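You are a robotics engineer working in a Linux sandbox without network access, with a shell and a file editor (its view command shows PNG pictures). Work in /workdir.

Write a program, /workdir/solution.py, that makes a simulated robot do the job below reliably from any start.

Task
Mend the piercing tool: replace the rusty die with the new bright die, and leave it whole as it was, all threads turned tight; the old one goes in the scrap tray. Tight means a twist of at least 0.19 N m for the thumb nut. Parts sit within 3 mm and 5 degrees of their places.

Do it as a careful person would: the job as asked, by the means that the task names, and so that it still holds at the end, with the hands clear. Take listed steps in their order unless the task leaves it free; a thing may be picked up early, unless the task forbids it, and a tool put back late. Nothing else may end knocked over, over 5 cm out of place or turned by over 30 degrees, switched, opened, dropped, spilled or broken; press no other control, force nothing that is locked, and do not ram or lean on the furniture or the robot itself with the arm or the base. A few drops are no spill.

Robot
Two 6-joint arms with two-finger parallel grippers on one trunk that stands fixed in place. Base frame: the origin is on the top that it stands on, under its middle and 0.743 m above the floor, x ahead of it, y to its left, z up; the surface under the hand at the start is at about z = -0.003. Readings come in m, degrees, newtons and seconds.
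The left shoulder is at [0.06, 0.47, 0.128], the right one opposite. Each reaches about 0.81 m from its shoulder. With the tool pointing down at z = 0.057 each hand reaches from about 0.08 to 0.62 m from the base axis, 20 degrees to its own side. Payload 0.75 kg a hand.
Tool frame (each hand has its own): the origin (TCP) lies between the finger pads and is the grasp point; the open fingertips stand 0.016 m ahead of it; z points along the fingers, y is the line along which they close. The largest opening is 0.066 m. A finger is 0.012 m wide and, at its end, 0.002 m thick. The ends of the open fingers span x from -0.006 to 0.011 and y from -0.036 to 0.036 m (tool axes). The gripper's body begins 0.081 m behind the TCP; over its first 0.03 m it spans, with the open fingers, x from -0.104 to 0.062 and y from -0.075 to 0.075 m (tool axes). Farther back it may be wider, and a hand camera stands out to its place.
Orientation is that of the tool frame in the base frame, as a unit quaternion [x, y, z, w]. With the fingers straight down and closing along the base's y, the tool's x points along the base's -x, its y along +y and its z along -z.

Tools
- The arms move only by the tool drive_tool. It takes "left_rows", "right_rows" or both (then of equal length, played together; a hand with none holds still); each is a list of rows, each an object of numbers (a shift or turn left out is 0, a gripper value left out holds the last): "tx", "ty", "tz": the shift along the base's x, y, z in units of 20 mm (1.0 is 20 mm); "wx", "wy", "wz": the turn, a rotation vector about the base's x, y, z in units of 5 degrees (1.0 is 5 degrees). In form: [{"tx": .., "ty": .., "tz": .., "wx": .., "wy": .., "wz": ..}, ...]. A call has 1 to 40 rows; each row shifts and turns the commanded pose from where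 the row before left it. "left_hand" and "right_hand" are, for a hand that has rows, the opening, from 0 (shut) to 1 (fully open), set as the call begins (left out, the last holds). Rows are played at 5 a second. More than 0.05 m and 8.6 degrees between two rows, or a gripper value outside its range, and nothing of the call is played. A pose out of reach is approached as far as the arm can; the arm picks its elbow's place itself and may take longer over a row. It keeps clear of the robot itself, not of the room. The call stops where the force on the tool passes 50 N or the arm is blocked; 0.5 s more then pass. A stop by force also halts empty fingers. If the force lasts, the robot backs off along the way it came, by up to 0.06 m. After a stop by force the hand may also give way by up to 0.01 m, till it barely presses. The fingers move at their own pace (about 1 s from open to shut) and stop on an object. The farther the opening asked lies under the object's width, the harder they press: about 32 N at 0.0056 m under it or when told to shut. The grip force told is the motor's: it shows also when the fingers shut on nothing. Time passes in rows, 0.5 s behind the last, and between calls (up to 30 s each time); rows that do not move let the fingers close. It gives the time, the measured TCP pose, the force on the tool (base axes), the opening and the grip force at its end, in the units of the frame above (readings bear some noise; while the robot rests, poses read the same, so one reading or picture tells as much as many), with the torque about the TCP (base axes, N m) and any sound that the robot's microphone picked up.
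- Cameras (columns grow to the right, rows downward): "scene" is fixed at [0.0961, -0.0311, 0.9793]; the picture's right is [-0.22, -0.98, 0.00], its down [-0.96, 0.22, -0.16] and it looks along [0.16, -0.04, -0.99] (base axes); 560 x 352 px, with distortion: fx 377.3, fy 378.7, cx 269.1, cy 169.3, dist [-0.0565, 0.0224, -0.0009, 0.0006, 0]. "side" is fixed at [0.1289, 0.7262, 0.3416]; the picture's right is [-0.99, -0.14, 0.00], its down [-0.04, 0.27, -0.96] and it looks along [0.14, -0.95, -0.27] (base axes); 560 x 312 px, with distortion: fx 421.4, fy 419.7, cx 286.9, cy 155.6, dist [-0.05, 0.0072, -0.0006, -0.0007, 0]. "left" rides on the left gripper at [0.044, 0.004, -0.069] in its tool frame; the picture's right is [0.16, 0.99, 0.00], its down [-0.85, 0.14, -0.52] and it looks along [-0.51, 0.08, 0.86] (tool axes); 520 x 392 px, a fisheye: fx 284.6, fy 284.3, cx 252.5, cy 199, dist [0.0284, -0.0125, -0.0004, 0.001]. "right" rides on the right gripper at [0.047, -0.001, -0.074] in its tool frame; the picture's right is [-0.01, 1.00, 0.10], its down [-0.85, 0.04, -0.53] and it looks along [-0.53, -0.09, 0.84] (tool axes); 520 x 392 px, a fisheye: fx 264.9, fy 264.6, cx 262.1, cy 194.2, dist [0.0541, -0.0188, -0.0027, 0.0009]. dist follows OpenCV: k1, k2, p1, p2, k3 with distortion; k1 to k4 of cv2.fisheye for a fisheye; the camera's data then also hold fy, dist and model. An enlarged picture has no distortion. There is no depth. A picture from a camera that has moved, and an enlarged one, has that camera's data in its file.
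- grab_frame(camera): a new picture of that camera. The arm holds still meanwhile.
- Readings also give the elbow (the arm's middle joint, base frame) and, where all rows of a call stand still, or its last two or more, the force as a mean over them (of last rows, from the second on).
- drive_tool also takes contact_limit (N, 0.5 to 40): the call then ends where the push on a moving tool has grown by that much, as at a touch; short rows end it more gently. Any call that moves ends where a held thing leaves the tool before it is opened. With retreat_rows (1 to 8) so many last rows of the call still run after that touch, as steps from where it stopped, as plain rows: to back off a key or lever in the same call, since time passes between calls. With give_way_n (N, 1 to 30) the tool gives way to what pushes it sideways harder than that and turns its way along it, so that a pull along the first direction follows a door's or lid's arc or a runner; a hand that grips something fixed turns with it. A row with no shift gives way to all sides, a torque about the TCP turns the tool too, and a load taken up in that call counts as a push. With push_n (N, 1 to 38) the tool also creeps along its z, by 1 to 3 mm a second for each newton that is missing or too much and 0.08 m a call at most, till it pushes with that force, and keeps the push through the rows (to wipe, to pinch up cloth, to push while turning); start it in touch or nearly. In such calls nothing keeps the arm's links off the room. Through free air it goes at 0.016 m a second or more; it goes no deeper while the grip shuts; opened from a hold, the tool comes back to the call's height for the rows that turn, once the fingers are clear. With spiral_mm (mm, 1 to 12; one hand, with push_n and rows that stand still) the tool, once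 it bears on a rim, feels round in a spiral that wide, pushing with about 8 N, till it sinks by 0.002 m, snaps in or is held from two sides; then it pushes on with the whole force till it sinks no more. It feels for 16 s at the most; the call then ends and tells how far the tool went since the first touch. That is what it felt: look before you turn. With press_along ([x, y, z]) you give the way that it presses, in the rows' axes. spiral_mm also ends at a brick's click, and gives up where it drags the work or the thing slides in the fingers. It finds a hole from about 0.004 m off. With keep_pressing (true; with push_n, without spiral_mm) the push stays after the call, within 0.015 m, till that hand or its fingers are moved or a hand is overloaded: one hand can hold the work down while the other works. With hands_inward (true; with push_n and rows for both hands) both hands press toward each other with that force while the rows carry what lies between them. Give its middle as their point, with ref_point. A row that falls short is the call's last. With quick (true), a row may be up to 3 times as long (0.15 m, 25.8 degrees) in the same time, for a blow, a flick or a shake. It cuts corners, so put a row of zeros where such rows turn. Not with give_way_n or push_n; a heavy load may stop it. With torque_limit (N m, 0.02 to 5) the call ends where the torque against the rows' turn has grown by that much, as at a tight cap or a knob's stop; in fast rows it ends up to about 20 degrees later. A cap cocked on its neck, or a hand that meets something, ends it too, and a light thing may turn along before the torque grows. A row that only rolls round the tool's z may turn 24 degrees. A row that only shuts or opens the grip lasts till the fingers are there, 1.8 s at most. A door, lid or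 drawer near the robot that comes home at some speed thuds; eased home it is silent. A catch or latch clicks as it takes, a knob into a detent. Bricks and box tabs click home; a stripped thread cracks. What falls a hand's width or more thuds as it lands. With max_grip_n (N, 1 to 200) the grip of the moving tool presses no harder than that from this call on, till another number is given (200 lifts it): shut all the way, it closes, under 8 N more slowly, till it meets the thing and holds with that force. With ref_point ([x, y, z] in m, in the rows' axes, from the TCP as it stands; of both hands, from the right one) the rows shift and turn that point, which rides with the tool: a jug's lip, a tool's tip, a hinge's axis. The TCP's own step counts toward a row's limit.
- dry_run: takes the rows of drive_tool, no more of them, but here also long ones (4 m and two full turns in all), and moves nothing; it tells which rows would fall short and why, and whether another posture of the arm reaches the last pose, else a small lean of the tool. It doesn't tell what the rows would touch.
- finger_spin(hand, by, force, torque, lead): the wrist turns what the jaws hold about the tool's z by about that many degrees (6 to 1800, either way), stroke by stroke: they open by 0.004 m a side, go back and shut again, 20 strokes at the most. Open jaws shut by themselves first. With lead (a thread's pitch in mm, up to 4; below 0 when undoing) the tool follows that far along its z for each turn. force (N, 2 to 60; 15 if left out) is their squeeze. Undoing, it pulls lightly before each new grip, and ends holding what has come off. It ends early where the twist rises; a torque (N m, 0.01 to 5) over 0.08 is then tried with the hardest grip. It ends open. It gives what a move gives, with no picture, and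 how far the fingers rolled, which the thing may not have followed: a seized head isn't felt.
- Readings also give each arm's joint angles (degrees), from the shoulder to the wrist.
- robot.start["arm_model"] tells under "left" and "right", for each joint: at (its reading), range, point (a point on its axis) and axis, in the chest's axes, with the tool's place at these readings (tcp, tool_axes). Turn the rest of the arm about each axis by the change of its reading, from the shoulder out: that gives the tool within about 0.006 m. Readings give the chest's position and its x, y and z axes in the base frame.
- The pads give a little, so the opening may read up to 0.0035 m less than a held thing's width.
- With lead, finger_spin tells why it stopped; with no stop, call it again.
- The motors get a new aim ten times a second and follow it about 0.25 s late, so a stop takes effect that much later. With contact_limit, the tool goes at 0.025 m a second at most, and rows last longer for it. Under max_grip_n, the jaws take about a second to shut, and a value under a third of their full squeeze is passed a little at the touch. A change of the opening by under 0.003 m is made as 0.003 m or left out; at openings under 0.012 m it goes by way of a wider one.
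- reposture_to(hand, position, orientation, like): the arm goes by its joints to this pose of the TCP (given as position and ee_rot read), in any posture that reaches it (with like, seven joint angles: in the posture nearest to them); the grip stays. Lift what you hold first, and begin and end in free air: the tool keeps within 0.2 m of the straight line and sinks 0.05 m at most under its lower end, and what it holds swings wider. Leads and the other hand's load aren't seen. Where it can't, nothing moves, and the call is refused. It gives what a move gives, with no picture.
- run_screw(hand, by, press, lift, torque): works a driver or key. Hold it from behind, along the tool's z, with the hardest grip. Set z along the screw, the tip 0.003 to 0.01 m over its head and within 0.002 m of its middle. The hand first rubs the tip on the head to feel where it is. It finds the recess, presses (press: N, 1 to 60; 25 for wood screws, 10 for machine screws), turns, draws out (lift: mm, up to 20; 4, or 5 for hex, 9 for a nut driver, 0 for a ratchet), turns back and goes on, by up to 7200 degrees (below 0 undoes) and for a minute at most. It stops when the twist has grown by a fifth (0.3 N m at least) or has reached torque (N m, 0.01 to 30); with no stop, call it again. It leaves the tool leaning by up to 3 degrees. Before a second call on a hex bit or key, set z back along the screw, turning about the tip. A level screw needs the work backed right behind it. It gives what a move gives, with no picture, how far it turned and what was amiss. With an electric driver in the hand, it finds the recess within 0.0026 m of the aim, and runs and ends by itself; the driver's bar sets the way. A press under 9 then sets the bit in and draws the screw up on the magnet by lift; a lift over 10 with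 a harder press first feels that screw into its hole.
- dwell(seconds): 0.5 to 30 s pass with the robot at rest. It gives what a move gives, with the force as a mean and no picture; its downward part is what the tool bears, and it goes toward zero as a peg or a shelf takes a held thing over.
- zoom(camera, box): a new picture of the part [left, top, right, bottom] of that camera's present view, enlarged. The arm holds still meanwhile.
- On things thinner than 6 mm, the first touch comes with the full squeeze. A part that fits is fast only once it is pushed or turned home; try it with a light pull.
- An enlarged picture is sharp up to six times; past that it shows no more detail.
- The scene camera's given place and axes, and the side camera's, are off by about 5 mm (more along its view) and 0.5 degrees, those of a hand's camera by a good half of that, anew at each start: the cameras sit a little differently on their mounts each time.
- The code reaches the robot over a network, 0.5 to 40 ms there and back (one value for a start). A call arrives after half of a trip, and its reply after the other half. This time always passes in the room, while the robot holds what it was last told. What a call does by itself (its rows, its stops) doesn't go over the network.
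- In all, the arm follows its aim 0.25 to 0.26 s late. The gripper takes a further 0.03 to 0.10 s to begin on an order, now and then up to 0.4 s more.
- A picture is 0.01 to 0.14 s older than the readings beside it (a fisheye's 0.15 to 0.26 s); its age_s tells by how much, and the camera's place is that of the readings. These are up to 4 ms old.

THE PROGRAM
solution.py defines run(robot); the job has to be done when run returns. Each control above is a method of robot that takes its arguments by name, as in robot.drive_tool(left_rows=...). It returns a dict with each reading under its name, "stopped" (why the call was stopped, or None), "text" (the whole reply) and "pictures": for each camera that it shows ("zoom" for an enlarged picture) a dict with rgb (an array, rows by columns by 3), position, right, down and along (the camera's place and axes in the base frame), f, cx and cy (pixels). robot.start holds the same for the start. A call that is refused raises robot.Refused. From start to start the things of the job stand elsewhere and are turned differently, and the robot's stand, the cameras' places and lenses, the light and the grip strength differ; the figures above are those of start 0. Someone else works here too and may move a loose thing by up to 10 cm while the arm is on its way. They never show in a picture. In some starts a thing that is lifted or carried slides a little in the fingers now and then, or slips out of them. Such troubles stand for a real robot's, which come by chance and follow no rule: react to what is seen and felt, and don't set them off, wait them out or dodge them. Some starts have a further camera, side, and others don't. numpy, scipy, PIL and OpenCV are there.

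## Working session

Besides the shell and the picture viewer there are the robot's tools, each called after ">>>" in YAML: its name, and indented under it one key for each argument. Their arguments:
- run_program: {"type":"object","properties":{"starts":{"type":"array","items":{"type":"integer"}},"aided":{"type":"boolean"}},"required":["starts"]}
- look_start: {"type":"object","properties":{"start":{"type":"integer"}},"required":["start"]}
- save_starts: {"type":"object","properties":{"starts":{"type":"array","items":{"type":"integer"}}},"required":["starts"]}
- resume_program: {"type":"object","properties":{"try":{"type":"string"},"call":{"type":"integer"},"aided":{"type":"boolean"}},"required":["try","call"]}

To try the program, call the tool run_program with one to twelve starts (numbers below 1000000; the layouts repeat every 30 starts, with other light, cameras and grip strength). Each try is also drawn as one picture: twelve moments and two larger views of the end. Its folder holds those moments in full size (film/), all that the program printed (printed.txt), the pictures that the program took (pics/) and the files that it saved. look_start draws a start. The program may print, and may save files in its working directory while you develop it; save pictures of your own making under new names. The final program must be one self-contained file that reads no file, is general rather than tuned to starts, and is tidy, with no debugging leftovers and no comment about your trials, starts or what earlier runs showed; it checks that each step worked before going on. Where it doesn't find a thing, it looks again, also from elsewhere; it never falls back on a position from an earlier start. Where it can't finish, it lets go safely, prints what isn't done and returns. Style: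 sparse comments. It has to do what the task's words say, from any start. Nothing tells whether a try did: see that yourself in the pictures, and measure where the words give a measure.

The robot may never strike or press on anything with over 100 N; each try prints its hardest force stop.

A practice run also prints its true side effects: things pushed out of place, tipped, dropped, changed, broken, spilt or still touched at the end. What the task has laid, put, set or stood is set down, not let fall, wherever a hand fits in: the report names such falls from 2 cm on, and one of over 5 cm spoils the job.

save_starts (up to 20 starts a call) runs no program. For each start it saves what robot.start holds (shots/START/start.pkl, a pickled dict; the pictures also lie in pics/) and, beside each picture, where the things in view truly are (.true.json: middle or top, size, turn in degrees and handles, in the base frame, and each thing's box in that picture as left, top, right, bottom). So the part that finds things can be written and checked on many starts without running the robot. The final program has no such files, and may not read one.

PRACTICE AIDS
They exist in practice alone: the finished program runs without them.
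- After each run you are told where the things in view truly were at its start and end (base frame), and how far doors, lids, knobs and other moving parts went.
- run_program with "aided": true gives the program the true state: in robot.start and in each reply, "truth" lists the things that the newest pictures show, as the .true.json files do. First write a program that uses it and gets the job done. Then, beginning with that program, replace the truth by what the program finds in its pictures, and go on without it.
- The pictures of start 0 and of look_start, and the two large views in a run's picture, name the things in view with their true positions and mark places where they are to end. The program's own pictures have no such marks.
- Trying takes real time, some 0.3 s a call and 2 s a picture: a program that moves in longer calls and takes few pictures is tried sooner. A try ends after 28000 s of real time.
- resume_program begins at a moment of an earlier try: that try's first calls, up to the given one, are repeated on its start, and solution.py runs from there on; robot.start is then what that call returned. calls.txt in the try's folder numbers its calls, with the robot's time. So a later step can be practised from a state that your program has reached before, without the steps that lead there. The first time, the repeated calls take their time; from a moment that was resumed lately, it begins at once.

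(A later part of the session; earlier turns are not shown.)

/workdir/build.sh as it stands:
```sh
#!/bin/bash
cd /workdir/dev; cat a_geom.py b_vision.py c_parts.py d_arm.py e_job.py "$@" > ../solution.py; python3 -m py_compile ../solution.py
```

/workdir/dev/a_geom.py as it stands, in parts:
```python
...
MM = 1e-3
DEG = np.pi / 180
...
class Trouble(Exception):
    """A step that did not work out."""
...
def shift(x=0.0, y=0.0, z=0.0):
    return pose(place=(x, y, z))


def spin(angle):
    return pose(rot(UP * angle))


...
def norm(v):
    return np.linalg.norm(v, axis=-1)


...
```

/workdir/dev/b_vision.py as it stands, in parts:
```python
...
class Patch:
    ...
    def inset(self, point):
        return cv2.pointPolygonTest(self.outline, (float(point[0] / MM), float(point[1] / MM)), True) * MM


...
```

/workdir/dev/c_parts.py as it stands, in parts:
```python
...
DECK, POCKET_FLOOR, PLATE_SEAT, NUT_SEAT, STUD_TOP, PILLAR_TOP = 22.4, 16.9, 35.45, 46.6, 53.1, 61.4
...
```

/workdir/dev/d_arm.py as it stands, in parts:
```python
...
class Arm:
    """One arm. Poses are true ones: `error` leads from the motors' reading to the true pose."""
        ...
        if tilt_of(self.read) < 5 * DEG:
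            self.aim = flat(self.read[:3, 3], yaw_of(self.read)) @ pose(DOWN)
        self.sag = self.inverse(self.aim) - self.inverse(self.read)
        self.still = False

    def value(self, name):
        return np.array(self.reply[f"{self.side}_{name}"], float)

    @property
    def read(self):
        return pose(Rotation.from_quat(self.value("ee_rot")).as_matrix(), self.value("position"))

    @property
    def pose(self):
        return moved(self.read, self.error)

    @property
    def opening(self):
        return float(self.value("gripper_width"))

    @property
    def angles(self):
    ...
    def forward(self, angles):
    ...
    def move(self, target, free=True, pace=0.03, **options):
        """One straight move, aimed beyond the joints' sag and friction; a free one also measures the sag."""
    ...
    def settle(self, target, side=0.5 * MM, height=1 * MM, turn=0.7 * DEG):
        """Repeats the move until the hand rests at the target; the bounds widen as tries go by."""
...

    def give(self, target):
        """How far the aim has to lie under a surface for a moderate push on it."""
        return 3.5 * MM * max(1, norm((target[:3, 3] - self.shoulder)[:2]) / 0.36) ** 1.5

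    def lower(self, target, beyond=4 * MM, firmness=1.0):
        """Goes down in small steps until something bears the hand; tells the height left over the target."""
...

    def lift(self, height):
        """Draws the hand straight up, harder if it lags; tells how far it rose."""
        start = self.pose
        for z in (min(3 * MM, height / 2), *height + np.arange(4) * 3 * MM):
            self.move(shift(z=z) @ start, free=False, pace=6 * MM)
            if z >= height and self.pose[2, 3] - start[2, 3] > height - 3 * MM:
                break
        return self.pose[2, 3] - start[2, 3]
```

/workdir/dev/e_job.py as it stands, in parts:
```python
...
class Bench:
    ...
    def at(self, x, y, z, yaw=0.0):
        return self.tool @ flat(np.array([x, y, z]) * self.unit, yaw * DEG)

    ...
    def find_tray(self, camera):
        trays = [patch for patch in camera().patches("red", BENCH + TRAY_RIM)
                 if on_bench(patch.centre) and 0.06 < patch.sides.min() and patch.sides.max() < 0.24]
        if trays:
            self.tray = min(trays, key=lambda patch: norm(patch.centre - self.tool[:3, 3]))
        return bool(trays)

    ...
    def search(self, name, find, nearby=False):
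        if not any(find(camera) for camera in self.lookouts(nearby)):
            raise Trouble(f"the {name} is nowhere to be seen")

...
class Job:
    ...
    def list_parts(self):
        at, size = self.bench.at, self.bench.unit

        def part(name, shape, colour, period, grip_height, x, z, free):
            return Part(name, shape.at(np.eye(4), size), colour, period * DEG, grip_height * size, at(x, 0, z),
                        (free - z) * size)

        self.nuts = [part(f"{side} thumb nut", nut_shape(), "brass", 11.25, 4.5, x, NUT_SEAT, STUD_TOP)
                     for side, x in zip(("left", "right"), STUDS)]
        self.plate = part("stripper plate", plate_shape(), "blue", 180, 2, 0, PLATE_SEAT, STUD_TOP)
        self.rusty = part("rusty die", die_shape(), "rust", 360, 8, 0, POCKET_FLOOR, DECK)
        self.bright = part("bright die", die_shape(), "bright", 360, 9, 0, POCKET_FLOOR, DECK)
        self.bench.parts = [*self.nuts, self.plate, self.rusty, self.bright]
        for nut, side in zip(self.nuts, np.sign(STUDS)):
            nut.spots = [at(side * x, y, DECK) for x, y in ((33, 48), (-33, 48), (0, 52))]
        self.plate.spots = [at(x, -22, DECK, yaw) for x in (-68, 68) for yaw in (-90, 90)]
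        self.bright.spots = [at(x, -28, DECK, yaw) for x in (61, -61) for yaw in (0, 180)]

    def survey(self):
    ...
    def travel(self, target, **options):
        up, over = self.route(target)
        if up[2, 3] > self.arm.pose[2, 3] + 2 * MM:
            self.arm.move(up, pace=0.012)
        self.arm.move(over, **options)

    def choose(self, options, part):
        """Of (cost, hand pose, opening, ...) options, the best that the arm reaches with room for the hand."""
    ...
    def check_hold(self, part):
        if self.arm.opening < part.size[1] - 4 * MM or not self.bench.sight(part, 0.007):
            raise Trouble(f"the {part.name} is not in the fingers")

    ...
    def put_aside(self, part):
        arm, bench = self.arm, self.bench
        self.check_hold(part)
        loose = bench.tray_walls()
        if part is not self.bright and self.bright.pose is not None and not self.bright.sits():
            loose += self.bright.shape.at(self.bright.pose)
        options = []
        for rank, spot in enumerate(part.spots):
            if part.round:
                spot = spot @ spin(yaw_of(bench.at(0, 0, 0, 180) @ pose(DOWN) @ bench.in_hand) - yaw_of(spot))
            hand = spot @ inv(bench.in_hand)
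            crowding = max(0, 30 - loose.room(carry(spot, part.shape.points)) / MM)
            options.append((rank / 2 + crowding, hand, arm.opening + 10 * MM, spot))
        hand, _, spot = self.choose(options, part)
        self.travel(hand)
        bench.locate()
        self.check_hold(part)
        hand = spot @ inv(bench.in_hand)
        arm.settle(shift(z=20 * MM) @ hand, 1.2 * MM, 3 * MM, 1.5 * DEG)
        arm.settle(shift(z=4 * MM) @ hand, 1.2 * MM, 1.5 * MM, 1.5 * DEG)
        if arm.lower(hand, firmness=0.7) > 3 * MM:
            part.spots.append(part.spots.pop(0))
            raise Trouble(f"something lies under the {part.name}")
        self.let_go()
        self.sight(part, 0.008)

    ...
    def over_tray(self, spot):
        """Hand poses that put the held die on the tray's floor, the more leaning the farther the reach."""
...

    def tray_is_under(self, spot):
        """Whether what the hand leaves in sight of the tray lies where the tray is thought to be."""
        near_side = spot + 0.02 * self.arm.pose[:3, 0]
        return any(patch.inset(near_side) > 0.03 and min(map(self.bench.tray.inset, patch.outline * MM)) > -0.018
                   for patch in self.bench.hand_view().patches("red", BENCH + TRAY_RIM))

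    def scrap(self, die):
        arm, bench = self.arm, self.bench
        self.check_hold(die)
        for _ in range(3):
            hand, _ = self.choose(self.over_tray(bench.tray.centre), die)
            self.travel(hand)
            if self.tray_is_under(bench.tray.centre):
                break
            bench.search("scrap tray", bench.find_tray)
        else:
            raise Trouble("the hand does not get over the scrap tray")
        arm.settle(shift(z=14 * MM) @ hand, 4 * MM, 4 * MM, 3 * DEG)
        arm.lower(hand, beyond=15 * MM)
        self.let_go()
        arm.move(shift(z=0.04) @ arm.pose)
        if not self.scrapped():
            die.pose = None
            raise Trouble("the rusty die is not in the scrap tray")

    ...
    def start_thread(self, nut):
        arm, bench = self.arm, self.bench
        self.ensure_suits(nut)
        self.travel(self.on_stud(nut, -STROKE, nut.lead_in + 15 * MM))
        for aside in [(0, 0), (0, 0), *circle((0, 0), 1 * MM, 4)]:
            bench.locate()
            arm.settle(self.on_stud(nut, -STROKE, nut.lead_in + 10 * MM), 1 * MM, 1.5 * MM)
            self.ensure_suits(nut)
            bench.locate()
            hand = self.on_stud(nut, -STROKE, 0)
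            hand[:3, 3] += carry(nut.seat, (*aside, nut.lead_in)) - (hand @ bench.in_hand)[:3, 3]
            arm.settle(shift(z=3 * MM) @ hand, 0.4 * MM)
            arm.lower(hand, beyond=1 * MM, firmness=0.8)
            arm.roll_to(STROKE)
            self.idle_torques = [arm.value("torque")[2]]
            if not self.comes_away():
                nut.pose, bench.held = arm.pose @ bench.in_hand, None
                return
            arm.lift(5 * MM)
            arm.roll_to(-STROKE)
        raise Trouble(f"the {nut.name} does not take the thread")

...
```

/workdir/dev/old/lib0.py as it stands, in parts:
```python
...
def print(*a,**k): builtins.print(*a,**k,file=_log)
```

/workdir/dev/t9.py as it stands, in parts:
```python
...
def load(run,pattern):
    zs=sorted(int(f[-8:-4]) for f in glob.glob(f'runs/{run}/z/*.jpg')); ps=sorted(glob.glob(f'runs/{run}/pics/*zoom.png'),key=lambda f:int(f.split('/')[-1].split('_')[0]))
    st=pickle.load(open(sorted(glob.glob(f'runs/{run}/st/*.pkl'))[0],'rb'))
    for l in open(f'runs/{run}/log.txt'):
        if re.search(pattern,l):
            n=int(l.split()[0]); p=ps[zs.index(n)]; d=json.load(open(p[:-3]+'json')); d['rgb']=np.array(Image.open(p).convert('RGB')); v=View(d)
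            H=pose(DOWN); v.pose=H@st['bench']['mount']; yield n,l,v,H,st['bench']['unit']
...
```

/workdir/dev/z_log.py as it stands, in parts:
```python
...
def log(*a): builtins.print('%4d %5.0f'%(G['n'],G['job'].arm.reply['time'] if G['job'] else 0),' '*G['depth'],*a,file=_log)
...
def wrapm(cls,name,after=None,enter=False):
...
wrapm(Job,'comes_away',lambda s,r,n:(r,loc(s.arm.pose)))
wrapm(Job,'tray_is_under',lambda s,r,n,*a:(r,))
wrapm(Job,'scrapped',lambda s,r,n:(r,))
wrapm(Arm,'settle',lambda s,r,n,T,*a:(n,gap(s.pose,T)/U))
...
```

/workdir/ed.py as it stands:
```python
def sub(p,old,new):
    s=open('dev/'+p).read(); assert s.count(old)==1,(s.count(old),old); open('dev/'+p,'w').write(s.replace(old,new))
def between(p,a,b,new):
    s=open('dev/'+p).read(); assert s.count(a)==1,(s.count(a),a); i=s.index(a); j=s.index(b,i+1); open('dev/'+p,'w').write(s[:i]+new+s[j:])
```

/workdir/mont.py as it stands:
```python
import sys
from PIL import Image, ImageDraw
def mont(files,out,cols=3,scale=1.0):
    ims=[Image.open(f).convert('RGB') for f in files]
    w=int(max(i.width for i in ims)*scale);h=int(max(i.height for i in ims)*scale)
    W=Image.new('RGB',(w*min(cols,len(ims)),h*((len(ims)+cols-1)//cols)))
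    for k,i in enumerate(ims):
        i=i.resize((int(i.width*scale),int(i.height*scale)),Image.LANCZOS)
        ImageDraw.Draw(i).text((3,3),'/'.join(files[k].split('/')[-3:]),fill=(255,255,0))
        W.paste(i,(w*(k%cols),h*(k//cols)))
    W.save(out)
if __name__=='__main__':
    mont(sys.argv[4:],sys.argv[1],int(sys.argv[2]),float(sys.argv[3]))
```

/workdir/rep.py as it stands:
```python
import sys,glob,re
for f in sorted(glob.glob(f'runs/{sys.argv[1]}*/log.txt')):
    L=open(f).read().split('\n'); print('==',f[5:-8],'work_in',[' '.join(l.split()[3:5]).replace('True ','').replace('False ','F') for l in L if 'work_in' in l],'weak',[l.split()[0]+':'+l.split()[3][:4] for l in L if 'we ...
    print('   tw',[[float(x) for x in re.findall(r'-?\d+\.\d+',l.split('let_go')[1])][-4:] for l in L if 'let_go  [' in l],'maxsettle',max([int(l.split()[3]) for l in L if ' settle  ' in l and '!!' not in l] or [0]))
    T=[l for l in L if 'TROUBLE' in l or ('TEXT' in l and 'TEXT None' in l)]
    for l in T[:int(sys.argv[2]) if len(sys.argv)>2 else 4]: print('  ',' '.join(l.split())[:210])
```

View /workdir/m1.png

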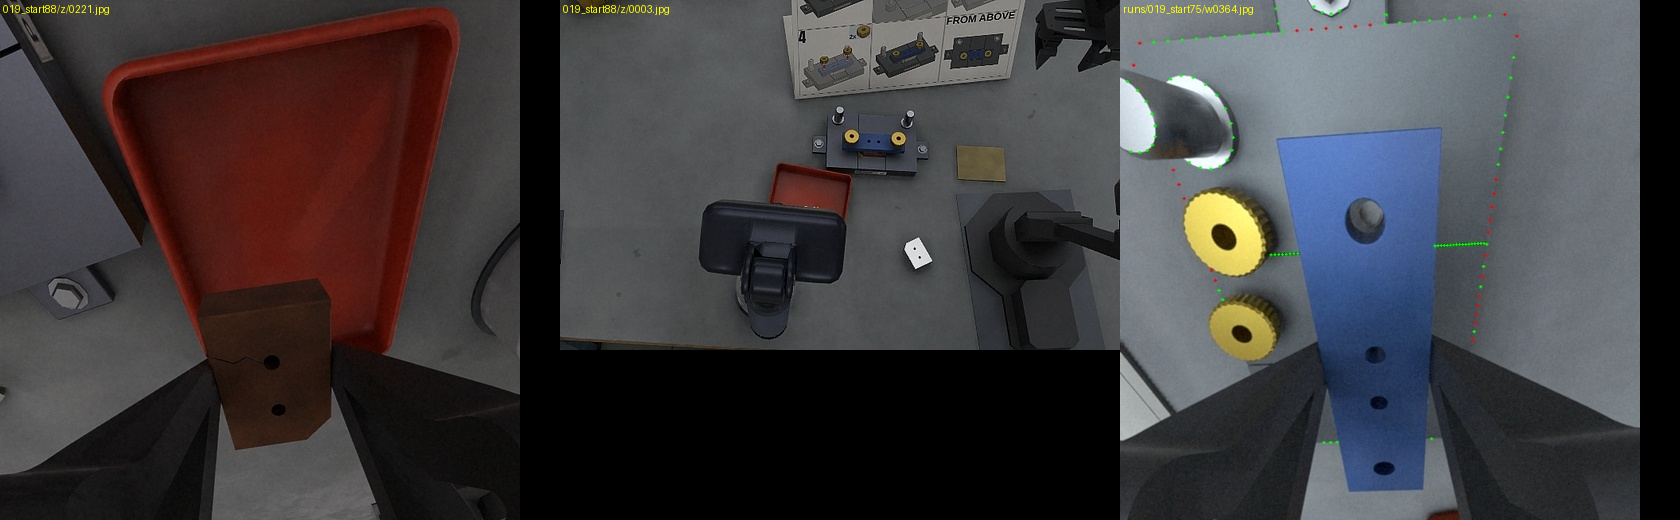

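```bash
cd /workdir && cat > dev/t13.py <<'E'
import pickle,json,glob
for f in ('a_geom','b_vision','c_parts','d_arm','e_job'): exec(open(f'dev/{f}.py').read())
class R: start=pickle.load(open('shots/3/start.pkl','rb'))
a=Arm(R,'right')
for run in sorted(glob.glob('runs/019*'))[:7:2]:
    M=np.loadtxt(run+'/moves.txt'); print(run)
    for l in open(run+'/log.txt'):
        w=l.split()
        if w[2]=='lower':
            m=M[(M[:,0]>int(w[0])-int(w[3]))&(M[:,0]<=int(w[0]))]; q=m[:,2:32].reshape(-1,5,6)*DEG
            pr=[(a.forward(x[0])[0]-a.forward(x[3])[0])[2,3]/MM for x in q]; r=norm((a.forward(q[0,0])[0][:3,3]-a.shoulder)[:2])
            print('  %s r%.2f'%(w[0],r),' '.join('%.1f/%.0f'%(p,f) for p,f in zip(pr,m[:,40])),'left',l.split('[')[1].split()[2])
E
python3 dev/t13.py
```

```text
runs/019_start63
  116 r0.44 1.5/1 2.1/1 0.8/0 0.3/4 left 0.38
  205 r0.40 3.2/-1 0.2/0 1.1/4 0.1/7 left 0.24
  240 r0.47 1.0/-1 2.5/4 -0.1/8 0.0/11 left 0.76
  282 r0.67 8.2/-1 -1.4/-2 1.2/-3 1.4/-1 1.0/-1 0.9/-0 1.7/-1 1.3/-1 3.2/2 0.1/1 0.0/7 0.0/4 0.0/3 -0.0/7 left -1.85
  328 r0.34 2.2/0 1.2/2 -0.1/10 left 0.64
  367 r0.41 3.3/-1 0.1/-1 2.4/0 1.4/-2 0.8/0 0.4/3 0.1/12 left 0.55
  412 r0.41 0.7/-1 1.1/-1 0.5/2 2.0/0 3.1/-0 1.8/3 0.2/3 left 11.29
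  424 r0.41 -0.5/-3 1.8/-1 1.1/-1 1.8/0 3.2/-2 1.0/0 0.4/9 left 0.19
  461 r0.45 2.7/0 0.9/3 0.0/6 0.0/12 left -0.38
  579 r0.37 2.1/1 1.6/4 -0.0/11 -0.0/13 left -0.29
runs/019_start70
  100 r0.51 1.6/0 1.7/1 0.1/7 -0.3/10 left 0.75
  181 r0.49 1.6/0 1.5/-0 0.2/3 0.3/10 left 0.02
  218 r0.41 0.6/-1 2.2/-0 0.0/6 left 0.48
  257 r0.55 2.4/-2 2.5/-2 3.3/-2 -0.4/-1 0.2/-1 2.3/-1 2.5/-0 0.0/2 0.0/3 -0.0/4 left 1.3
  303 r0.48 1.2/-2 -0.0/-2 0.9/-2 1.5/-2 0.6/0 left 4.24
  318 r0.48 -0.5/-2 0.0/2 0.0/1 left 3.24
  344 r0.48 0.1/-1 2.7/-0 0.2/-2 2.8/-1 1.4/-3 0.4/-2 0.2/8 left 0.82
  398 r0.48 -0.2/-2 1.0/-2 0.7/-1 1.8/-1 0.3/8 left 17.94
  411 r0.48 0.4/-2 0.1/-1 2.0/-2 2.2/-1 1.6/-2 2.0/-1 1.3/-1 2.4/-1 1.6/-0 1.1/-0 1.7/0 0.2/4 left 0.44
  460 r0.51 2.4/2 0.0/7 0.0/7 0.1/10 left -0.06
  605 r0.45 2.2/1 0.6/3 0.0/8 0.1/11 left -0.33
runs/019_start75
  97 r0.45 1.5/1 2.0/3 0.0/3 0.1/11 left 0.95
  183 r0.43 1.2/0 2.5/1 0.9/4 0.0/11 left -0.05
  226 r0.45 0.5/4 0.0/6 left 3.25
  244 r0.35 1.9/-1 1.2/-1 2.3/4 0.2/6 0.2/12 left -1.03
  288 r0.59 1.3/-2 -0.3/-2 4.1/-0 1.6/-2 -0.1/-1 -0.1/-0 6.2/-1 1.2/-2 0.2/-1 3.4/-2 0.6/-1 0.5/-0 1.1/9 -0.0/8 left -2.8
  336 r0.41 2.0/-2 -0.0/-2 1.6/-1 1.5/-0 1.3/1 0.8/11 0.0/13 left 0.58
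  381 r0.41 0.8/-0 0.9/1 0.6/6 0.1/10 left 17.76
  392 r0.41 2.1/0 1.7/-0 1.4/-2 1.8/1 1.5/1 2.4/1 1.8/1 2.4/1 0.2/8 -0.0/10 left -0.14
  438 r0.44 1.2/1 2.4/6 0.0/7 -0.0/14 left -0.5
  574 r0.38 2.4/1 -0.0/5 0.1/12 left -0.44
runs/019_start87
  113 r0.43 0.4/2 0.8/2 2.1/3 -0.0/8 left 0.38
  210 r0.40 1.4/0 1.9/3 -0.0/9 -0.1/12 left 0.63
  246 r0.48 2.3/-1 0.5/-0 2.1/1 0.0/7 -0.0/11 left -0.23
  289 r0.66 2.8/-1 1.3/-1 0.1/-0 7.2/-2 -0.4/-2 0.3/-2 3.1/-1 2.7/-2 0.8/-1 0.7/2 0.0/0 0.0/2 -0.1/6 0.0/8 left -3.51
  327 r0.42 2.0/-0 1.0/-0 0.9/3 3.0/2 0.0/9 -0.0/12 left 0.68
  378 r0.42 3.1/-2 0.0/-2 2.0/0 1.9/-1 1.2/2 0.0/11 0.0/12 left 11.1
  386 r0.42 2.7/0 1.4/-1 1.1/0 2.4/-0 1.2/1 0.1/10 -0.0/12 left -0.1
  434 r0.46 1.3/2 0.0/3 -0.0/8 left 0.65
  568 r0.38 1.2/0 1.8/6 0.0/10 -0.0/12 left 0.32
```

```bash
cd /workdir && python3 - <<'E'
from ed import *
between('d_arm.py','    def give(self','    def lift(self','''    def lower(self, target, beyond=4 * MM, push=7):
        """Goes down in small steps until something bears the hand; tells the height left over the target."""
        give = 8 * MM * max(1, norm((target[:3, 3] - self.shoulder)[:2]) / 0.36)
        left, unloaded = self.pose[2, 3] - target[2, 3], [0]
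        for z in np.arange(left - 2 * MM, -beyond - give, -2 * MM):
            self.move(shift(z=z) @ target, free=False)
            before, left = left, self.pose[2, 3] - target[2, 3]
            if before - left > 0.8 * MM:
                unloaded.append(self.upthrust)
            elif self.upthrust - np.median(unloaded) > push or left - z > give:
                break
        return left

    def work_in(self, target):
        """Lowers the hand, rubbing to and fro wherever it catches; tells whether it got down."""
        left, depth = self.lower(target), 3 * MM
        for k in range(14):
            if left < 1.5 * MM:
                break
            aside = (1 + k / 12) * MM * np.array([np.cos(k * 155 * DEG), np.sin(k * 155 * DEG)])
            turn = spin((k % 3 - 1) * 0.7 * DEG)
            self.move(shift(*aside, left - depth) @ target @ turn, free=False, pace=1.5 * MM)
            depth = np.clip(depth + (4 - self.upthrust) * 0.1 * MM, 2 * MM, 6 * MM)
            if self.pose[2, 3] - target[2, 3] < left - 0.7 * MM:
                left = self.lower(target)
        return left < 2 * MM

''')
sub('d_arm.py','''    @property
    def angles(self):''','''    @property
    def upthrust(self):
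        return self.value("wrist_force")[2]

    @property
    def angles(self):''')
sub('e_job.py',"if arm.lower(hand, firmness=0.7) > 3 * MM:","if arm.lower(hand, push=5) > 5 * MM:")
sub('e_job.py',"arm.lower(hand, beyond=1 * MM, firmness=0.8)","arm.lower(hand, beyond=0)")
between('e_job.py','    def tray_is_under','        arm.settle(shift(z=14 * MM) @ hand, 4','''    def go_to_tray(self):
        hand, _ = self.choose(self.over_tray(self.bench.tray.centre), self.rusty)
        self.travel(hand)
        return hand

    def scrap(self, die):
        arm, bench = self.arm, self.bench
        self.check_hold(die)
        for _ in range(4):
            expected = bench.tray.centre
            self.go_to_tray()
            if not bench.find_tray(bench.hand_view) or bench.tray.inset(bench.tray.centre) < 0.04:
                bench.search("scrap tray", bench.find_tray)
            elif norm(bench.tray.centre - expected) < 0.05:
                break
        else:
            raise Trouble("the hand does not get over the scrap tray")
        hand = self.go_to_tray()
''')
sub('e_job.py',"arm.lower(hand, beyond=15 * MM)","arm.lower(hand, beyond=15 * MM, push=5)")
sub('e_job.py',"        self.bright.spots = [at(x, -28, DECK, yaw) for x in (61, -61) for yaw in (0, 180)]\n","        for die in (self.rusty, self.bright):\n            die.spots = [at(x, -28, DECK, yaw) for x in (61, -61) for yaw in (0, 180)]\n")
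sub('z_log.py',"wrapm(Job,'tray_is_under',lambda s,r,n,*a:(r,))\n","")
E
./build.sh z_log.py; cat >> rep.py <<'E'
    import numpy as np
    last=None
    for l in L:
        if 'shut ' in l: last=None
        if 'in hand' in l and 'True' in l:
            v=np.array([float(x) for x in re.findall(r'-?\d+\.\d*',l.split('in hand')[1])])
            if last is not None and abs(v-last).max()>1.2: print('   SLIDE',l.split()[0],' '.join(l.split()[3:6]),(v-last).round(1))
            last=v
E
python3 rep.py 019 0 | grep -E 'SLIDE'
```

```text
   SLIDE 230 stripper plate True [ 0.1  0.   4.1 -0.4 -0.3]
```

>>> run_program:
  starts: [88,90,91,92,95,96,97,98,101,102,104,106]

```text
start 88: the program ran to its end; ended at 563 s after 590 calls; force stops 0; side effects: none; picture: runs/020_start88/film.png
truly, at the start (base frame, m): bright die middle [0.052, -0.272, 0.008], turned -157.0 degrees; stripper plate middle [0.259, -0.211, 0.043], turned -96.0 degrees; thumb nut middle [0.263, -0.168, 0.057], turned -96.0 degrees; thumb nut middle [0.254, -0.253, 0.058], turned -125.0 degrees; rusty die middle [0.259, -0.211, 0.027], turned -96.0 degrees; scrap tray top [0.162, -0.087, 0.002], turned -104.0 degrees; tool leaflet middle [0.492, -0.282, 0.134], turned -86.0 degrees; die bench bin middle [0.684, 0.307, 0.026], turned -62.0 degrees
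truly, at the end (base frame, m): bright die middle [0.259, -0.21, 0.027], turned -96.0 degrees; stripper plate middle [0.259, -0.21, 0.043], turned -96.0 degrees; thumb nut middle [0.263, -0.168, 0.057], turned -55.0 degrees; thumb nut middle [0.254, -0.253, 0.057], turned -72.0 degrees; rusty die middle [0.165, -0.087, 0.012], turned -103.0 degrees; scrap tray top [0.163, -0.086, 0.002], turned -104.0 degrees; tool leaflet middle [0.492, -0.282, 0.134], turned -86.0 degrees
Stopped: the stripper plate does not sit right. Not done: the last check.

start 90: the program ran to its end; ended at 688 s after 570 calls; force stops 0; side effects: none; picture: runs/020_start90/film.png
truly, at the start (base frame, m): bright die middle [0.409, -0.205, 0.006], turned 168.0 degrees; stripper plate middle [0.293, -0.108, 0.039], turned -94.0 degrees; thumb nut middle [0.296, -0.068, 0.052], turned -94.0 degrees; thumb nut middle [0.29, -0.147, 0.054], turned 5.0 degrees; rusty die middle [0.293, -0.108, 0.024], turned -94.0 degrees; scrap tray top [0.233, 0.076, 0.001], turned -131.0 degrees; scrap tray middle [0.233, 0.076, 0.012], turned -131.0 degrees; tool leaflet middle [0.607, -0.159, 0.138], turned -101.0 degrees
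truly, at the end (base frame, m): bright die middle [0.409, -0.205, 0.006], turned 168.0 degrees; stripper plate middle [0.267, -0.173, 0.026], turned 176.0 degrees; thumb nut middle [0.345, -0.112, 0.028], turned -150.0 degrees; thumb nut middle [0.339, -0.143, 0.028], turned -7.0 degrees; rusty die middle [0.271, -0.043, 0.029], turned 85.0 degrees; scrap tray top [0.233, 0.076, 0.001], turned -131.0 degrees
Stopped: the hand does not get over the scrap tray. Not done: putting the rusty die in the scrap tray; fitting the bright die; putting back the stripper plate; tightening the thumb nuts; the last check.

start 91: the program ran to its end; ended at 598 s after 611 calls; force stops 0; side effects: none; picture: runs/020_start91/film.png
truly, at the start (base frame, m): bright die middle [0.079, -0.162, 0.01], turned 88.0 degrees; stripper plate middle [0.228, -0.171, 0.045], turned -95.0 degrees; thumb nut middle [0.232, -0.129, 0.06], turned 67.0 degrees; thumb nut middle [0.224, -0.213, 0.06], turned -45.0 degrees; rusty die middle [0.228, -0.171, 0.029], turned -95.0 degrees; scrap tray top [0.145, 0.055, 0.004], turned -89.0 degrees; tool leaflet middle [0.545, -0.219, 0.143], turned -98.0 degrees; die bench bin middle [0.618, 0.376, 0.029], turned -116.0 degrees
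truly, at the end (base frame, m): bright die middle [0.228, -0.171, 0.029], turned -95.0 degrees; stripper plate middle [0.228, -0.171, 0.045], turned -95.0 degrees; thumb nut middle [0.232, -0.129, 0.059], turned 20.0 degrees; thumb nut middle [0.224, -0.213, 0.059], turned -71.0 degrees; rusty die middle [0.146, 0.044, 0.014], turned -101.0 degrees; scrap tray top [0.145, 0.055, 0.004], turned -89.0 degrees; tool leaflet middle [0.545, -0.219, 0.143], turned -98.0 degrees
Done: the bright die is fitted, both nuts are tight and the rusty die is in the scrap tray.

start 92: the program ran to its end; ended at 674 s after 668 calls; force stops 0; side effects: none; picture: runs/020_start92/film.png
truly, at the start (base frame, m): bright die middle [0.164, -0.032, 0.007], turned -46.0 degrees; stripper plate middle [0.233, -0.061, 0.039], turned -96.0 degrees; thumb nut middle [0.238, -0.021, 0.053], turned -96.0 degrees; thumb nut middle [0.229, -0.101, 0.053], turned 107.0 degrees; rusty die middle [0.233, -0.061, 0.024], turned -96.0 degrees; scrap tray top [0.129, 0.149, 0.001], turned -95.0 degrees; tool leaflet middle [0.522, -0.206, 0.128], turned -115.0 degrees; scrap tray middle [0.129, 0.149, 0.012], turned -95.0 degrees
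truly, at the end (base frame, m): bright die middle [0.234, -0.061, 0.024], turned -96.0 degrees; stripper plate middle [0.233, -0.06, 0.039], turned -96.0 degrees; thumb nut middle [0.238, -0.021, 0.053], turned 104.0 degrees; thumb nut middle [0.229, -0.101, 0.053], turned -19.0 degrees; rusty die middle [0.123, 0.145, 0.01], turned -96.0 degrees; scrap tray top [0.129, 0.149, 0.001], turned -95.0 degrees; tool leaflet middle [0.522, -0.206, 0.128], turned -115.0 degrees; scrap tray middle [0.129, 0.149, 0.012], turned -95.0 degrees
Done: the bright die is fitted, both nuts are tight and the rusty die is in the scrap tray.

start 95: the program ran to its end; ended at 641 s after 657 calls; force stops 0; side effects: none; picture: runs/020_start95/film.png
truly, at the start (base frame, m): bright die middle [0.204, -0.331, 0.003], turned 104.0 degrees; stripper plate middle [0.287, -0.143, 0.037], turned -86.0 degrees; thumb nut middle [0.284, -0.101, 0.053], turned -38.0 degrees; thumb nut middle [0.29, -0.185, 0.053], turned 113.0 degrees; rusty die middle [0.287, -0.143, 0.022], turned -86.0 degrees; scrap tray top [0.26, 0.074, -0.003], turned -81.0 degrees; scrap tray middle [0.26, 0.074, 0.009], turned -81.0 degrees; tool leaflet middle [0.556, -0.178, 0.133], turned -69.0 degrees
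truly, at the end (base frame, m): bright die middle [0.287, -0.143, 0.022], turned -86.0 degrees; stripper plate middle [0.287, -0.143, 0.037], turned -86.0 degrees; thumb nut middle [0.284, -0.101, 0.051], turned 23.0 degrees; thumb nut middle [0.29, -0.185, 0.051], turned 169.0 degrees; rusty die middle [0.264, 0.075, 0.007], turned -110.0 degrees; scrap tray top [0.261, 0.075, -0.003], turned -81.0 degrees; die bench bin middle [0.563, 0.451, 0.022], turned -74.0 degrees; tool leaflet middle [0.556, -0.178, 0.133], turned -69.0 degrees
Done: the bright die is fitted, both nuts are tight and the rusty die is in the scrap tray.

start 96: the program ran to its end; ended at 628 s after 650 calls; force stops 0; side effects: none; picture: runs/020_start96/film.png
truly, at the start (base frame, m): bright die middle [0.254, -0.463, 0.001], turned -16.0 degrees; stripper plate middle [0.306, -0.149, 0.034], turned -87.0 degrees; thumb nut middle [0.304, -0.109, 0.05], turned 131.0 degrees; thumb nut middle [0.308, -0.189, 0.05], turned 160.0 degrees; rusty die middle [0.306, -0.149, 0.019], turned -87.0 degrees; scrap tray top [0.286, 0.109, -0.004], turned -117.0 degrees; die bench bin middle [0.601, 0.475, 0.02], turned -89.0 degrees; tool leaflet middle [0.55, -0.177, 0.125], turned -75.0 degrees
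truly, at the end (base frame, m): bright die middle [0.306, -0.149, 0.019], turned -87.0 degrees; stripper plate middle [0.306, -0.149, 0.034], turned -87.0 degrees; thumb nut middle [0.304, -0.109, 0.048], turned 24.0 degrees; thumb nut middle [0.308, -0.189, 0.048], turned 45.0 degrees; rusty die middle [0.282, 0.106, 0.005], turned -113.0 degrees; scrap tray top [0.286, 0.109, -0.004], turned -117.0 degrees; die bench bin middle [0.601, 0.475, 0.02], turned -89.0 degrees; tool leaflet middle [0.55, -0.177, 0.125], turned -75.0 degrees; scrap tray middle [0.286, 0.109, 0.007], turned -117.0 degrees
Done: the bright die is fitted, both nuts are tight and the rusty die is in the scrap tray.

start 97: the program ran to its end; ended at 659 s after 675 calls; force stops 0; side effects: none; picture: runs/020_start97/film.png
truly, at the start (base frame, m): bright die middle [0.207, -0.262, 0.002], turned 86.0 degrees; stripper plate middle [0.339, -0.168, 0.036], turned -85.0 degrees; thumb nut middle [0.336, -0.126, 0.05], turned -85.0 degrees; thumb nut middle [0.342, -0.21, 0.05], turned -85.0 degrees; rusty die middle [0.339, -0.168, 0.02], turned -85.0 degrees; scrap tray top [0.339, 0.073, -0.004], turned -43.0 degrees; die bench bin middle [0.636, 0.466, 0.024], turned -70.0 degrees; tool leaflet middle [0.605, -0.105, 0.128], turned -86.0 degrees
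truly, at the end (base frame, m): bright die middle [0.339, -0.168, 0.02], turned -85.0 degrees; stripper plate middle [0.339, -0.168, 0.036], turned -85.0 degrees; thumb nut middle [0.336, -0.126, 0.05], turned -108.0 degrees; thumb nut middle [0.342, -0.21, 0.05], turned -79.0 degrees; rusty die middle [0.338, 0.07, 0.006], turned -119.0 degrees; scrap tray top [0.34, 0.074, -0.004], turned -43.0 degrees
Done: the bright die is fitted, both nuts are tight and the rusty die is in the scrap tray.

start 98: the program ran to its end; ended at 663 s after 666 calls; force stops 0; side effects: none; picture: runs/020_start98/film.png
truly, at the start (base frame, m): bright die middle [0.134, -0.076, 0.003], turned 42.0 degrees; stripper plate middle [0.289, -0.121, 0.036], turned -86.0 degrees; thumb nut middle [0.286, -0.081, 0.05], turned 111.0 degrees; thumb nut middle [0.292, -0.162, 0.05], turned -86.0 degrees; rusty die middle [0.289, -0.121, 0.021], turned -86.0 degrees; scrap tray top [0.223, 0.127, -0.002], turned -83.0 degrees; scrap tray middle [0.223, 0.127, 0.008], turned -83.0 degrees; tool leaflet middle [0.592, -0.071, 0.125], turned -85.0 degrees
truly, at the end (base frame, m): bright die middle [0.289, -0.121, 0.021], turned -86.0 degrees; stripper plate middle [0.289, -0.121, 0.036], turned -85.0 degrees; thumb nut middle [0.286, -0.081, 0.05], turned -142.0 degrees; thumb nut middle [0.292, -0.162, 0.05], turned 6.0 degrees; rusty die middle [0.221, 0.123, 0.007], turned -106.0 degrees; scrap tray top [0.223, 0.127, -0.002], turned -83.0 degrees; scrap tray middle [0.223, 0.127, 0.008], turned -83.0 degrees; die bench bin middle [0.61, 0.437, 0.025], turned -110.0 degrees
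Done: the bright die is fitted, both nuts are tight and the rusty die is in the scrap tray.

start 101: the program ran to its end; ended at 447 s after 533 calls; force stops 0; side effects: none; picture: runs/020_start101/film.png
truly, at the start (base frame, m): bright die middle [0.196, -0.283, 0.009], turned 62.0 degrees; stripper plate middle [0.211, -0.077, 0.039], turned -84.0 degrees; thumb nut middle [0.206, -0.036, 0.054], turned -113.0 degrees; thumb nut middle [0.215, -0.118, 0.054], turned -59.0 degrees; rusty die middle [0.211, -0.077, 0.023], turned -84.0 degrees; scrap tray top [0.109, 0.144, 0.0], turned -86.0 degrees; die bench bin middle [0.463, 0.556, 0.026], turned -109.0 degrees; tool leaflet middle [0.474, -0.097, 0.13], turned -96.0 degrees
truly, at the end (base frame, m): bright die middle [0.111, 0.133, 0.009], turned -96.0 degrees; stripper plate middle [0.181, -0.01, 0.025], turned -172.0 degrees; thumb nut middle [0.263, -0.07, 0.028], turned -58.0 degrees; thumb nut middle [0.266, -0.102, 0.028], turned 12.0 degrees; rusty die middle [0.139, 0.031, 0.019], turned -129.0 degrees; scrap tray top [0.109, 0.145, 0.0], turned -85.0 degrees; die bench bin middle [0.463, 0.556, 0.026], turned -109.0 degrees; scrap tray middle [0.109, 0.145, 0.011], turned -85.0 degrees
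Stopped: the rusty die is nowhere to be seen. Not done: putting the rusty die in the scrap tray; fitting the bright die; putting back the stripper plate; tightening the thumb nuts; the last check.

start 102: the program ran to its end; ended at 692 s after 681 calls; force stops 0; side effects: none; picture: runs/020_start102/film.png
truly, at the start (base frame, m): bright die middle [0.014, -0.187, 0.007], turned -64.0 degrees; stripper plate middle [0.217, -0.074, 0.041], turned -88.0 degrees; thumb nut middle [0.215, -0.032, 0.057], turned -173.0 degrees; thumb nut middle [0.218, -0.116, 0.055], turned -88.0 degrees; rusty die middle [0.217, -0.074, 0.025], turned -88.0 degrees; scrap tray top [0.215, 0.169, 0.001], turned -67.0 degrees; tool leaflet middle [0.57, -0.145, 0.134], turned -87.0 degrees; scrap tray middle [0.215, 0.169, 0.011], turned -67.0 degrees
truly, at the end (base frame, m): bright die middle [0.217, -0.074, 0.025], turned -88.0 degrees; stripper plate middle [0.217, -0.074, 0.041], turned -88.0 degrees; thumb nut middle [0.215, -0.032, 0.055], turned 156.0 degrees; thumb nut middle [0.218, -0.116, 0.055], turned 153.0 degrees; rusty die middle [0.211, 0.163, 0.01], turned -105.0 degrees; scrap tray top [0.215, 0.169, 0.001], turned -67.0 degrees; scrap tray middle [0.215, 0.169, 0.011], turned -67.0 degrees; die bench bin middle [0.535, 0.525, 0.026], turned -26.0 degrees
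Done: the bright die is fitted, both nuts are tight and the rusty die is in the scrap tray.

start 104: the program ran to its end; ended at 591 s after 607 calls; force stops 0; side effects: none; picture: runs/020_start104/film.png
truly, at the start (base frame, m): bright die middle [0.289, -0.366, 0.005], turned -132.0 degrees; stripper plate middle [0.303, -0.169, 0.035], turned -84.0 degrees; thumb nut middle [0.299, -0.127, 0.05], turned 12.0 degrees; thumb nut middle [0.308, -0.21, 0.05], turned 32.0 degrees; rusty die middle [0.303, -0.169, 0.02], turned -84.0 degrees; scrap tray top [0.181, 0.078, -0.005], turned -107.0 degrees; die bench bin middle [0.569, 0.458, 0.024], turned -90.0 degrees
truly, at the end (base frame, m): bright die middle [0.303, -0.169, 0.02], turned -84.0 degrees; stripper plate middle [0.304, -0.168, 0.035], turned -84.0 degrees; thumb nut middle [0.299, -0.127, 0.049], turned 55.0 degrees; thumb nut middle [0.308, -0.21, 0.049], turned 70.0 degrees; rusty die middle [0.173, 0.053, 0.005], turned -103.0 degrees; scrap tray top [0.181, 0.078, -0.005], turned -107.0 degrees; die bench bin middle [0.569, 0.458, 0.024], turned -90.0 degrees
Done: the bright die is fitted, both nuts are tight and the rusty die is in the scrap tray.

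start 106: the program ran to its end; ended at 664 s after 654 calls; force stops 0; side effects: none; picture: runs/020_start106/film.png
truly, at the start (base frame, m): bright die middle [0.136, -0.305, 0.0], turned -55.0 degrees; stripper plate middle [0.226, -0.173, 0.034], turned -93.0 degrees; thumb nut middle [0.229, -0.132, 0.048], turned 104.0 degrees; thumb nut middle [0.224, -0.214, 0.049], turned -70.0 degrees; rusty die middle [0.226, -0.173, 0.018], turned -93.0 degrees; scrap tray top [0.219, 0.051, -0.005], turned -104.0 degrees; die bench bin middle [0.605, 0.401, 0.019], turned -48.0 degrees; tool leaflet middle [0.445, -0.107, 0.133], turned -85.0 degrees
truly, at the end (base frame, m): bright die middle [0.226, -0.173, 0.018], turned -94.0 degrees; stripper plate middle [0.227, -0.173, 0.033], turned -93.0 degrees; thumb nut middle [0.229, -0.132, 0.047], turned -15.0 degrees; thumb nut middle [0.224, -0.214, 0.047], turned -177.0 degrees; rusty die middle [0.214, 0.03, 0.005], turned -106.0 degrees; scrap tray top [0.219, 0.051, -0.005], turned -104.0 degrees; tool leaflet middle [0.445, -0.107, 0.133], turned -85.0 degrees; die bench bin middle [0.605, 0.401, 0.019], turned -48.0 degrees
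Done: the bright die is fitted, both nuts are tight and the rusty die is in the scrap tray.
```

```bash
cd /workdir && python3 rep.py 020 3 | grep -v '^   tw' | cut -c1-200; grep -m1 find_tray runs/020_start90/log.txt; grep -A7 -m1 '> scrap' runs/020_start90/log.txt | cut -c1-150; grep -A3 -m1 '> inspect' runs/020_start88/log.txt;  grep -A32 -m1 '> scrap' runs/020_start101/log.txt | grep -v -E 'settle|weak' | cut -c1-150
```

```text
== 020_start101 work_in [] weak ['239:0.35', '282:0.32', '283:0.22', '288:0.29', '293:0.12', '302:0.25', '307:0.44', '308:0.31', '313:0.18', '322:0.17', '323:0.00', '326:0.34'] F []
   232 231 !! TROUBLE in scrap rusty die : a move ended early (stopped in row 8 (right hand): the held thing left the tool; the commanded pose is now the measured one) | hand [-182.4 -66.1 114.4] yaw 
   275 274 !! TROUBLE in scrap rusty die : the rusty die is not in the scrap tray | hand [-204.2 -74.6 87.8] yaw 167.5 tilt 165.8 w 0.0438
   313 301 !! TROUBLE in take rusty die : the rusty die is nowhere to be seen | hand [232.4 -60.5 198.7] yaw 133.2 tilt 179.4 w 0.0518
== 020_start102 work_in ['6', '13'] weak [] F [27.6]
   SLIDE 318 bright die True [ 0.6 -0.1  3.2 -2.5  0.2]
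== 020_start104 work_in ['6', '17'] weak ['284:0.78', '300:0.79'] F []
== 020_start106 work_in ['5', '12'] weak [] F []
   SLIDE 359 stripper plate True [ 0.2  0.   2.1 -1.  -0.2]
== 020_start88 work_in ['6', '20'] weak ['13:0.16', '307:0.72', '307:0.72'] F []
   580 554 !! TROUBLE in inspect : the stripper plate does not sit right | hand [ 0.6 17.2 108.8] yaw 90.3 tilt 179.5 w 0.0659
   587 558 !! TROUBLE in inspect : the stripper plate does not sit right | hand [ -0.2 15. 110.8] yaw 90.1 tilt 179.6 w 0.0659
== 020_start90 work_in [] weak [] F []
   316 347 !! TROUBLE in scrap rusty die : the hand does not get over the scrap tray | hand [375.8 -4.6 136.3] yaw 95.0 tilt 178.5 w 0.0328
   348 391 !! TROUBLE in scrap rusty die : the hand does not get over the scrap tray | hand [377. 3.2 142.8] yaw 94.8 tilt 179.2 w 0.0328
   380 435 !! TROUBLE in scrap rusty die : the hand does not get over the scrap tray | hand [378.7 3.3 140.6] yaw 94.7 tilt 179.6 w 0.0328
== 020_start91 work_in ['6', '22'] weak ['316:0.80'] F [27.4]
   SLIDE 315 stripper plate True [ 0.2  0.   2.4 -1.2  0.1]
== 020_start92 work_in ['7', '25'] weak ['297:0.80', '311:0.79', '663:0.78'] F []
== 020_start95 work_in ['18', '12'] weak ['319:0.76'] F []
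== 020_start96 work_in ['6', '11'] weak [] F []
== 020_start97 work_in ['5', '29'] weak [] F []
   434 421 !! TROUBLE in start_thread left thumb nut : the left thumb nut needs another grip | hand [ 6.3 50.5 61.5] yaw 168.6 tilt 173.6 w 0.0355
   SLIDE 416 left thumb nut [-0.   0.1 -0.1 -6.3 -0.6]
== 020_start98 work_in ['6', '12'] weak ['295:0.10', '295:0.17', '345:0.77'] F []
   295 313 !! TROUBLE in take bright die : the bright die is not where it was | hand [ -53.1 -151.9 44.7] yaw -52.9 tilt 179.2 w 0.0465
   9     7   find_tray  True [242.39  85.87  25.  ] [161.67 102.33]
 285   306  > scrap rusty die
 287   307   sight rusty die True 0.88/147 g3 0.1s [ 1.2 -0.9 27.8] yaw 0.1 tilt 0.3 in hand [ 0.54 -0.07 23.58] [-0.07 -0.01]
 288   307   choose rusty die [-177.5  -76.3   29.6] yaw 166.4 tilt 175.0 open 43
 292   311   find_tray  True [239.7   80.47  25.  ] [142.68 100.78]
 295   316   find_tray  True [242.36  85.79  25.  ] [161.51 102.4 ]
 296   316   choose rusty die [-177.4  -76.3   29.6] yaw 166.4 tilt 175.0 open 43
 299   321   find_tray  True [237.71  78.32  25.  ] [136.17 100.65]
 302   327   find_tray  True [242.3   85.85  25.  ] [161.51 102.87]
 576   551  > inspect 
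 579   554   locate  0.87/310 g1 0.1s [-13.03  11.8   -2.8    3.46   2.93  -5.54]
 580   554   sight stripper plate True 0.83/190 g116 0.4s [-0.2 -0.  38.5] yaw -0.2 tilt 7.2
 580   554   !! TROUBLE in inspect  : the stripper plate does not sit right | hand [  0.6  17.2 108.8] yaw 90.3 tilt 179.5 w 0.0659
 227   226  > scrap rusty die
 229   227   sight rusty die True 0.90/151 g3 0.1s [ 1.9 -1.4 28. ] yaw -0.3 tilt 0.4 in hand [ 0.55 -0.1  24.5 ] [-0.38  0.07]
 230   227   choose rusty die [-222.6  -75.6   32.9] yaw 168.2 tilt 165.0 open 44
 232   229   !! TEXT stopped in row 8 (right hand): the held thing left the tool; the commanded pose is now the measured one ['stopped in row 8 (right
 232   231   !! TROUBLE in scrap rusty die : a move ended early (stopped in row 8 (right hand): the held thing left the tool; the commanded pose is no
 232   231  > recover 
 235   234  > take rusty die
 240   240   find rusty die True 0.98/171 g59 0.3s [199.5 -36.   -0.8] yaw 146.2 tilt 0.1
 241   240   choose rusty die [199.6 -36.   22.8] yaw -33.8 tilt 179.9 open 46
 244   245   sight rusty die True 0.95/42 g3 0.1s [197.3 -38.1  -0.3] yaw 146.0 tilt 0.4
 247   247   sight rusty die True 0.96/179 g3 0.1s [197.2 -37.2   2.8] yaw 145.8 tilt 1.0
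 250   250   shut  2 0.0339 33.1
 252   252   lift  9.0 of 10.0 [ 0.1 -0.6 -5.7]
 252   252  > scrap rusty die
 254   252   sight rusty die True 0.93/148 g3 0.1s [197.1 -36.5  11.5] yaw 146.0 tilt 0.8 in hand [-0.57 -0.18 23.62] [0.02 0.45]
 255   252   choose rusty die [-221.9  -75.8   32. ] yaw 168.2 tilt 165.0 open 44
 259   262   find_tray  True [114.87 139.57  25.  ] [118.58 138.64]
 260   262   choose rusty die [-213.9  -74.8   32. ] yaw 168.0 tilt 165.0 open 44
 270   270   lower  8 [ 1.7   1.94  3.08  0.93 -0.09 -0.04] [1.4 4.1 8.7]
 272   273   let_go  
 275   274   scrapped  False
 275   274   !! TROUBLE in scrap rusty die : the rusty die is not in the scrap tray | hand [-204.2  -74.6   87.8] yaw 167.5 tilt 165.8 w 0.0438
 275   274  > recover 
 278   277  > take rusty die
 283   283   find rusty die False 0.22/171 g59 0.3s None
 288   286   find rusty die False 0.29/190 g59 0.3s None
```

```bash
cd /workdir && python3 mont.py m1.png 4 0.85 runs/020_start88/w0307.jpg runs/020_start95/w0319.jpg runs/020_start92/w0663.jpg runs/020_start101/z/0238.jpg
```

```text
(no output)
```

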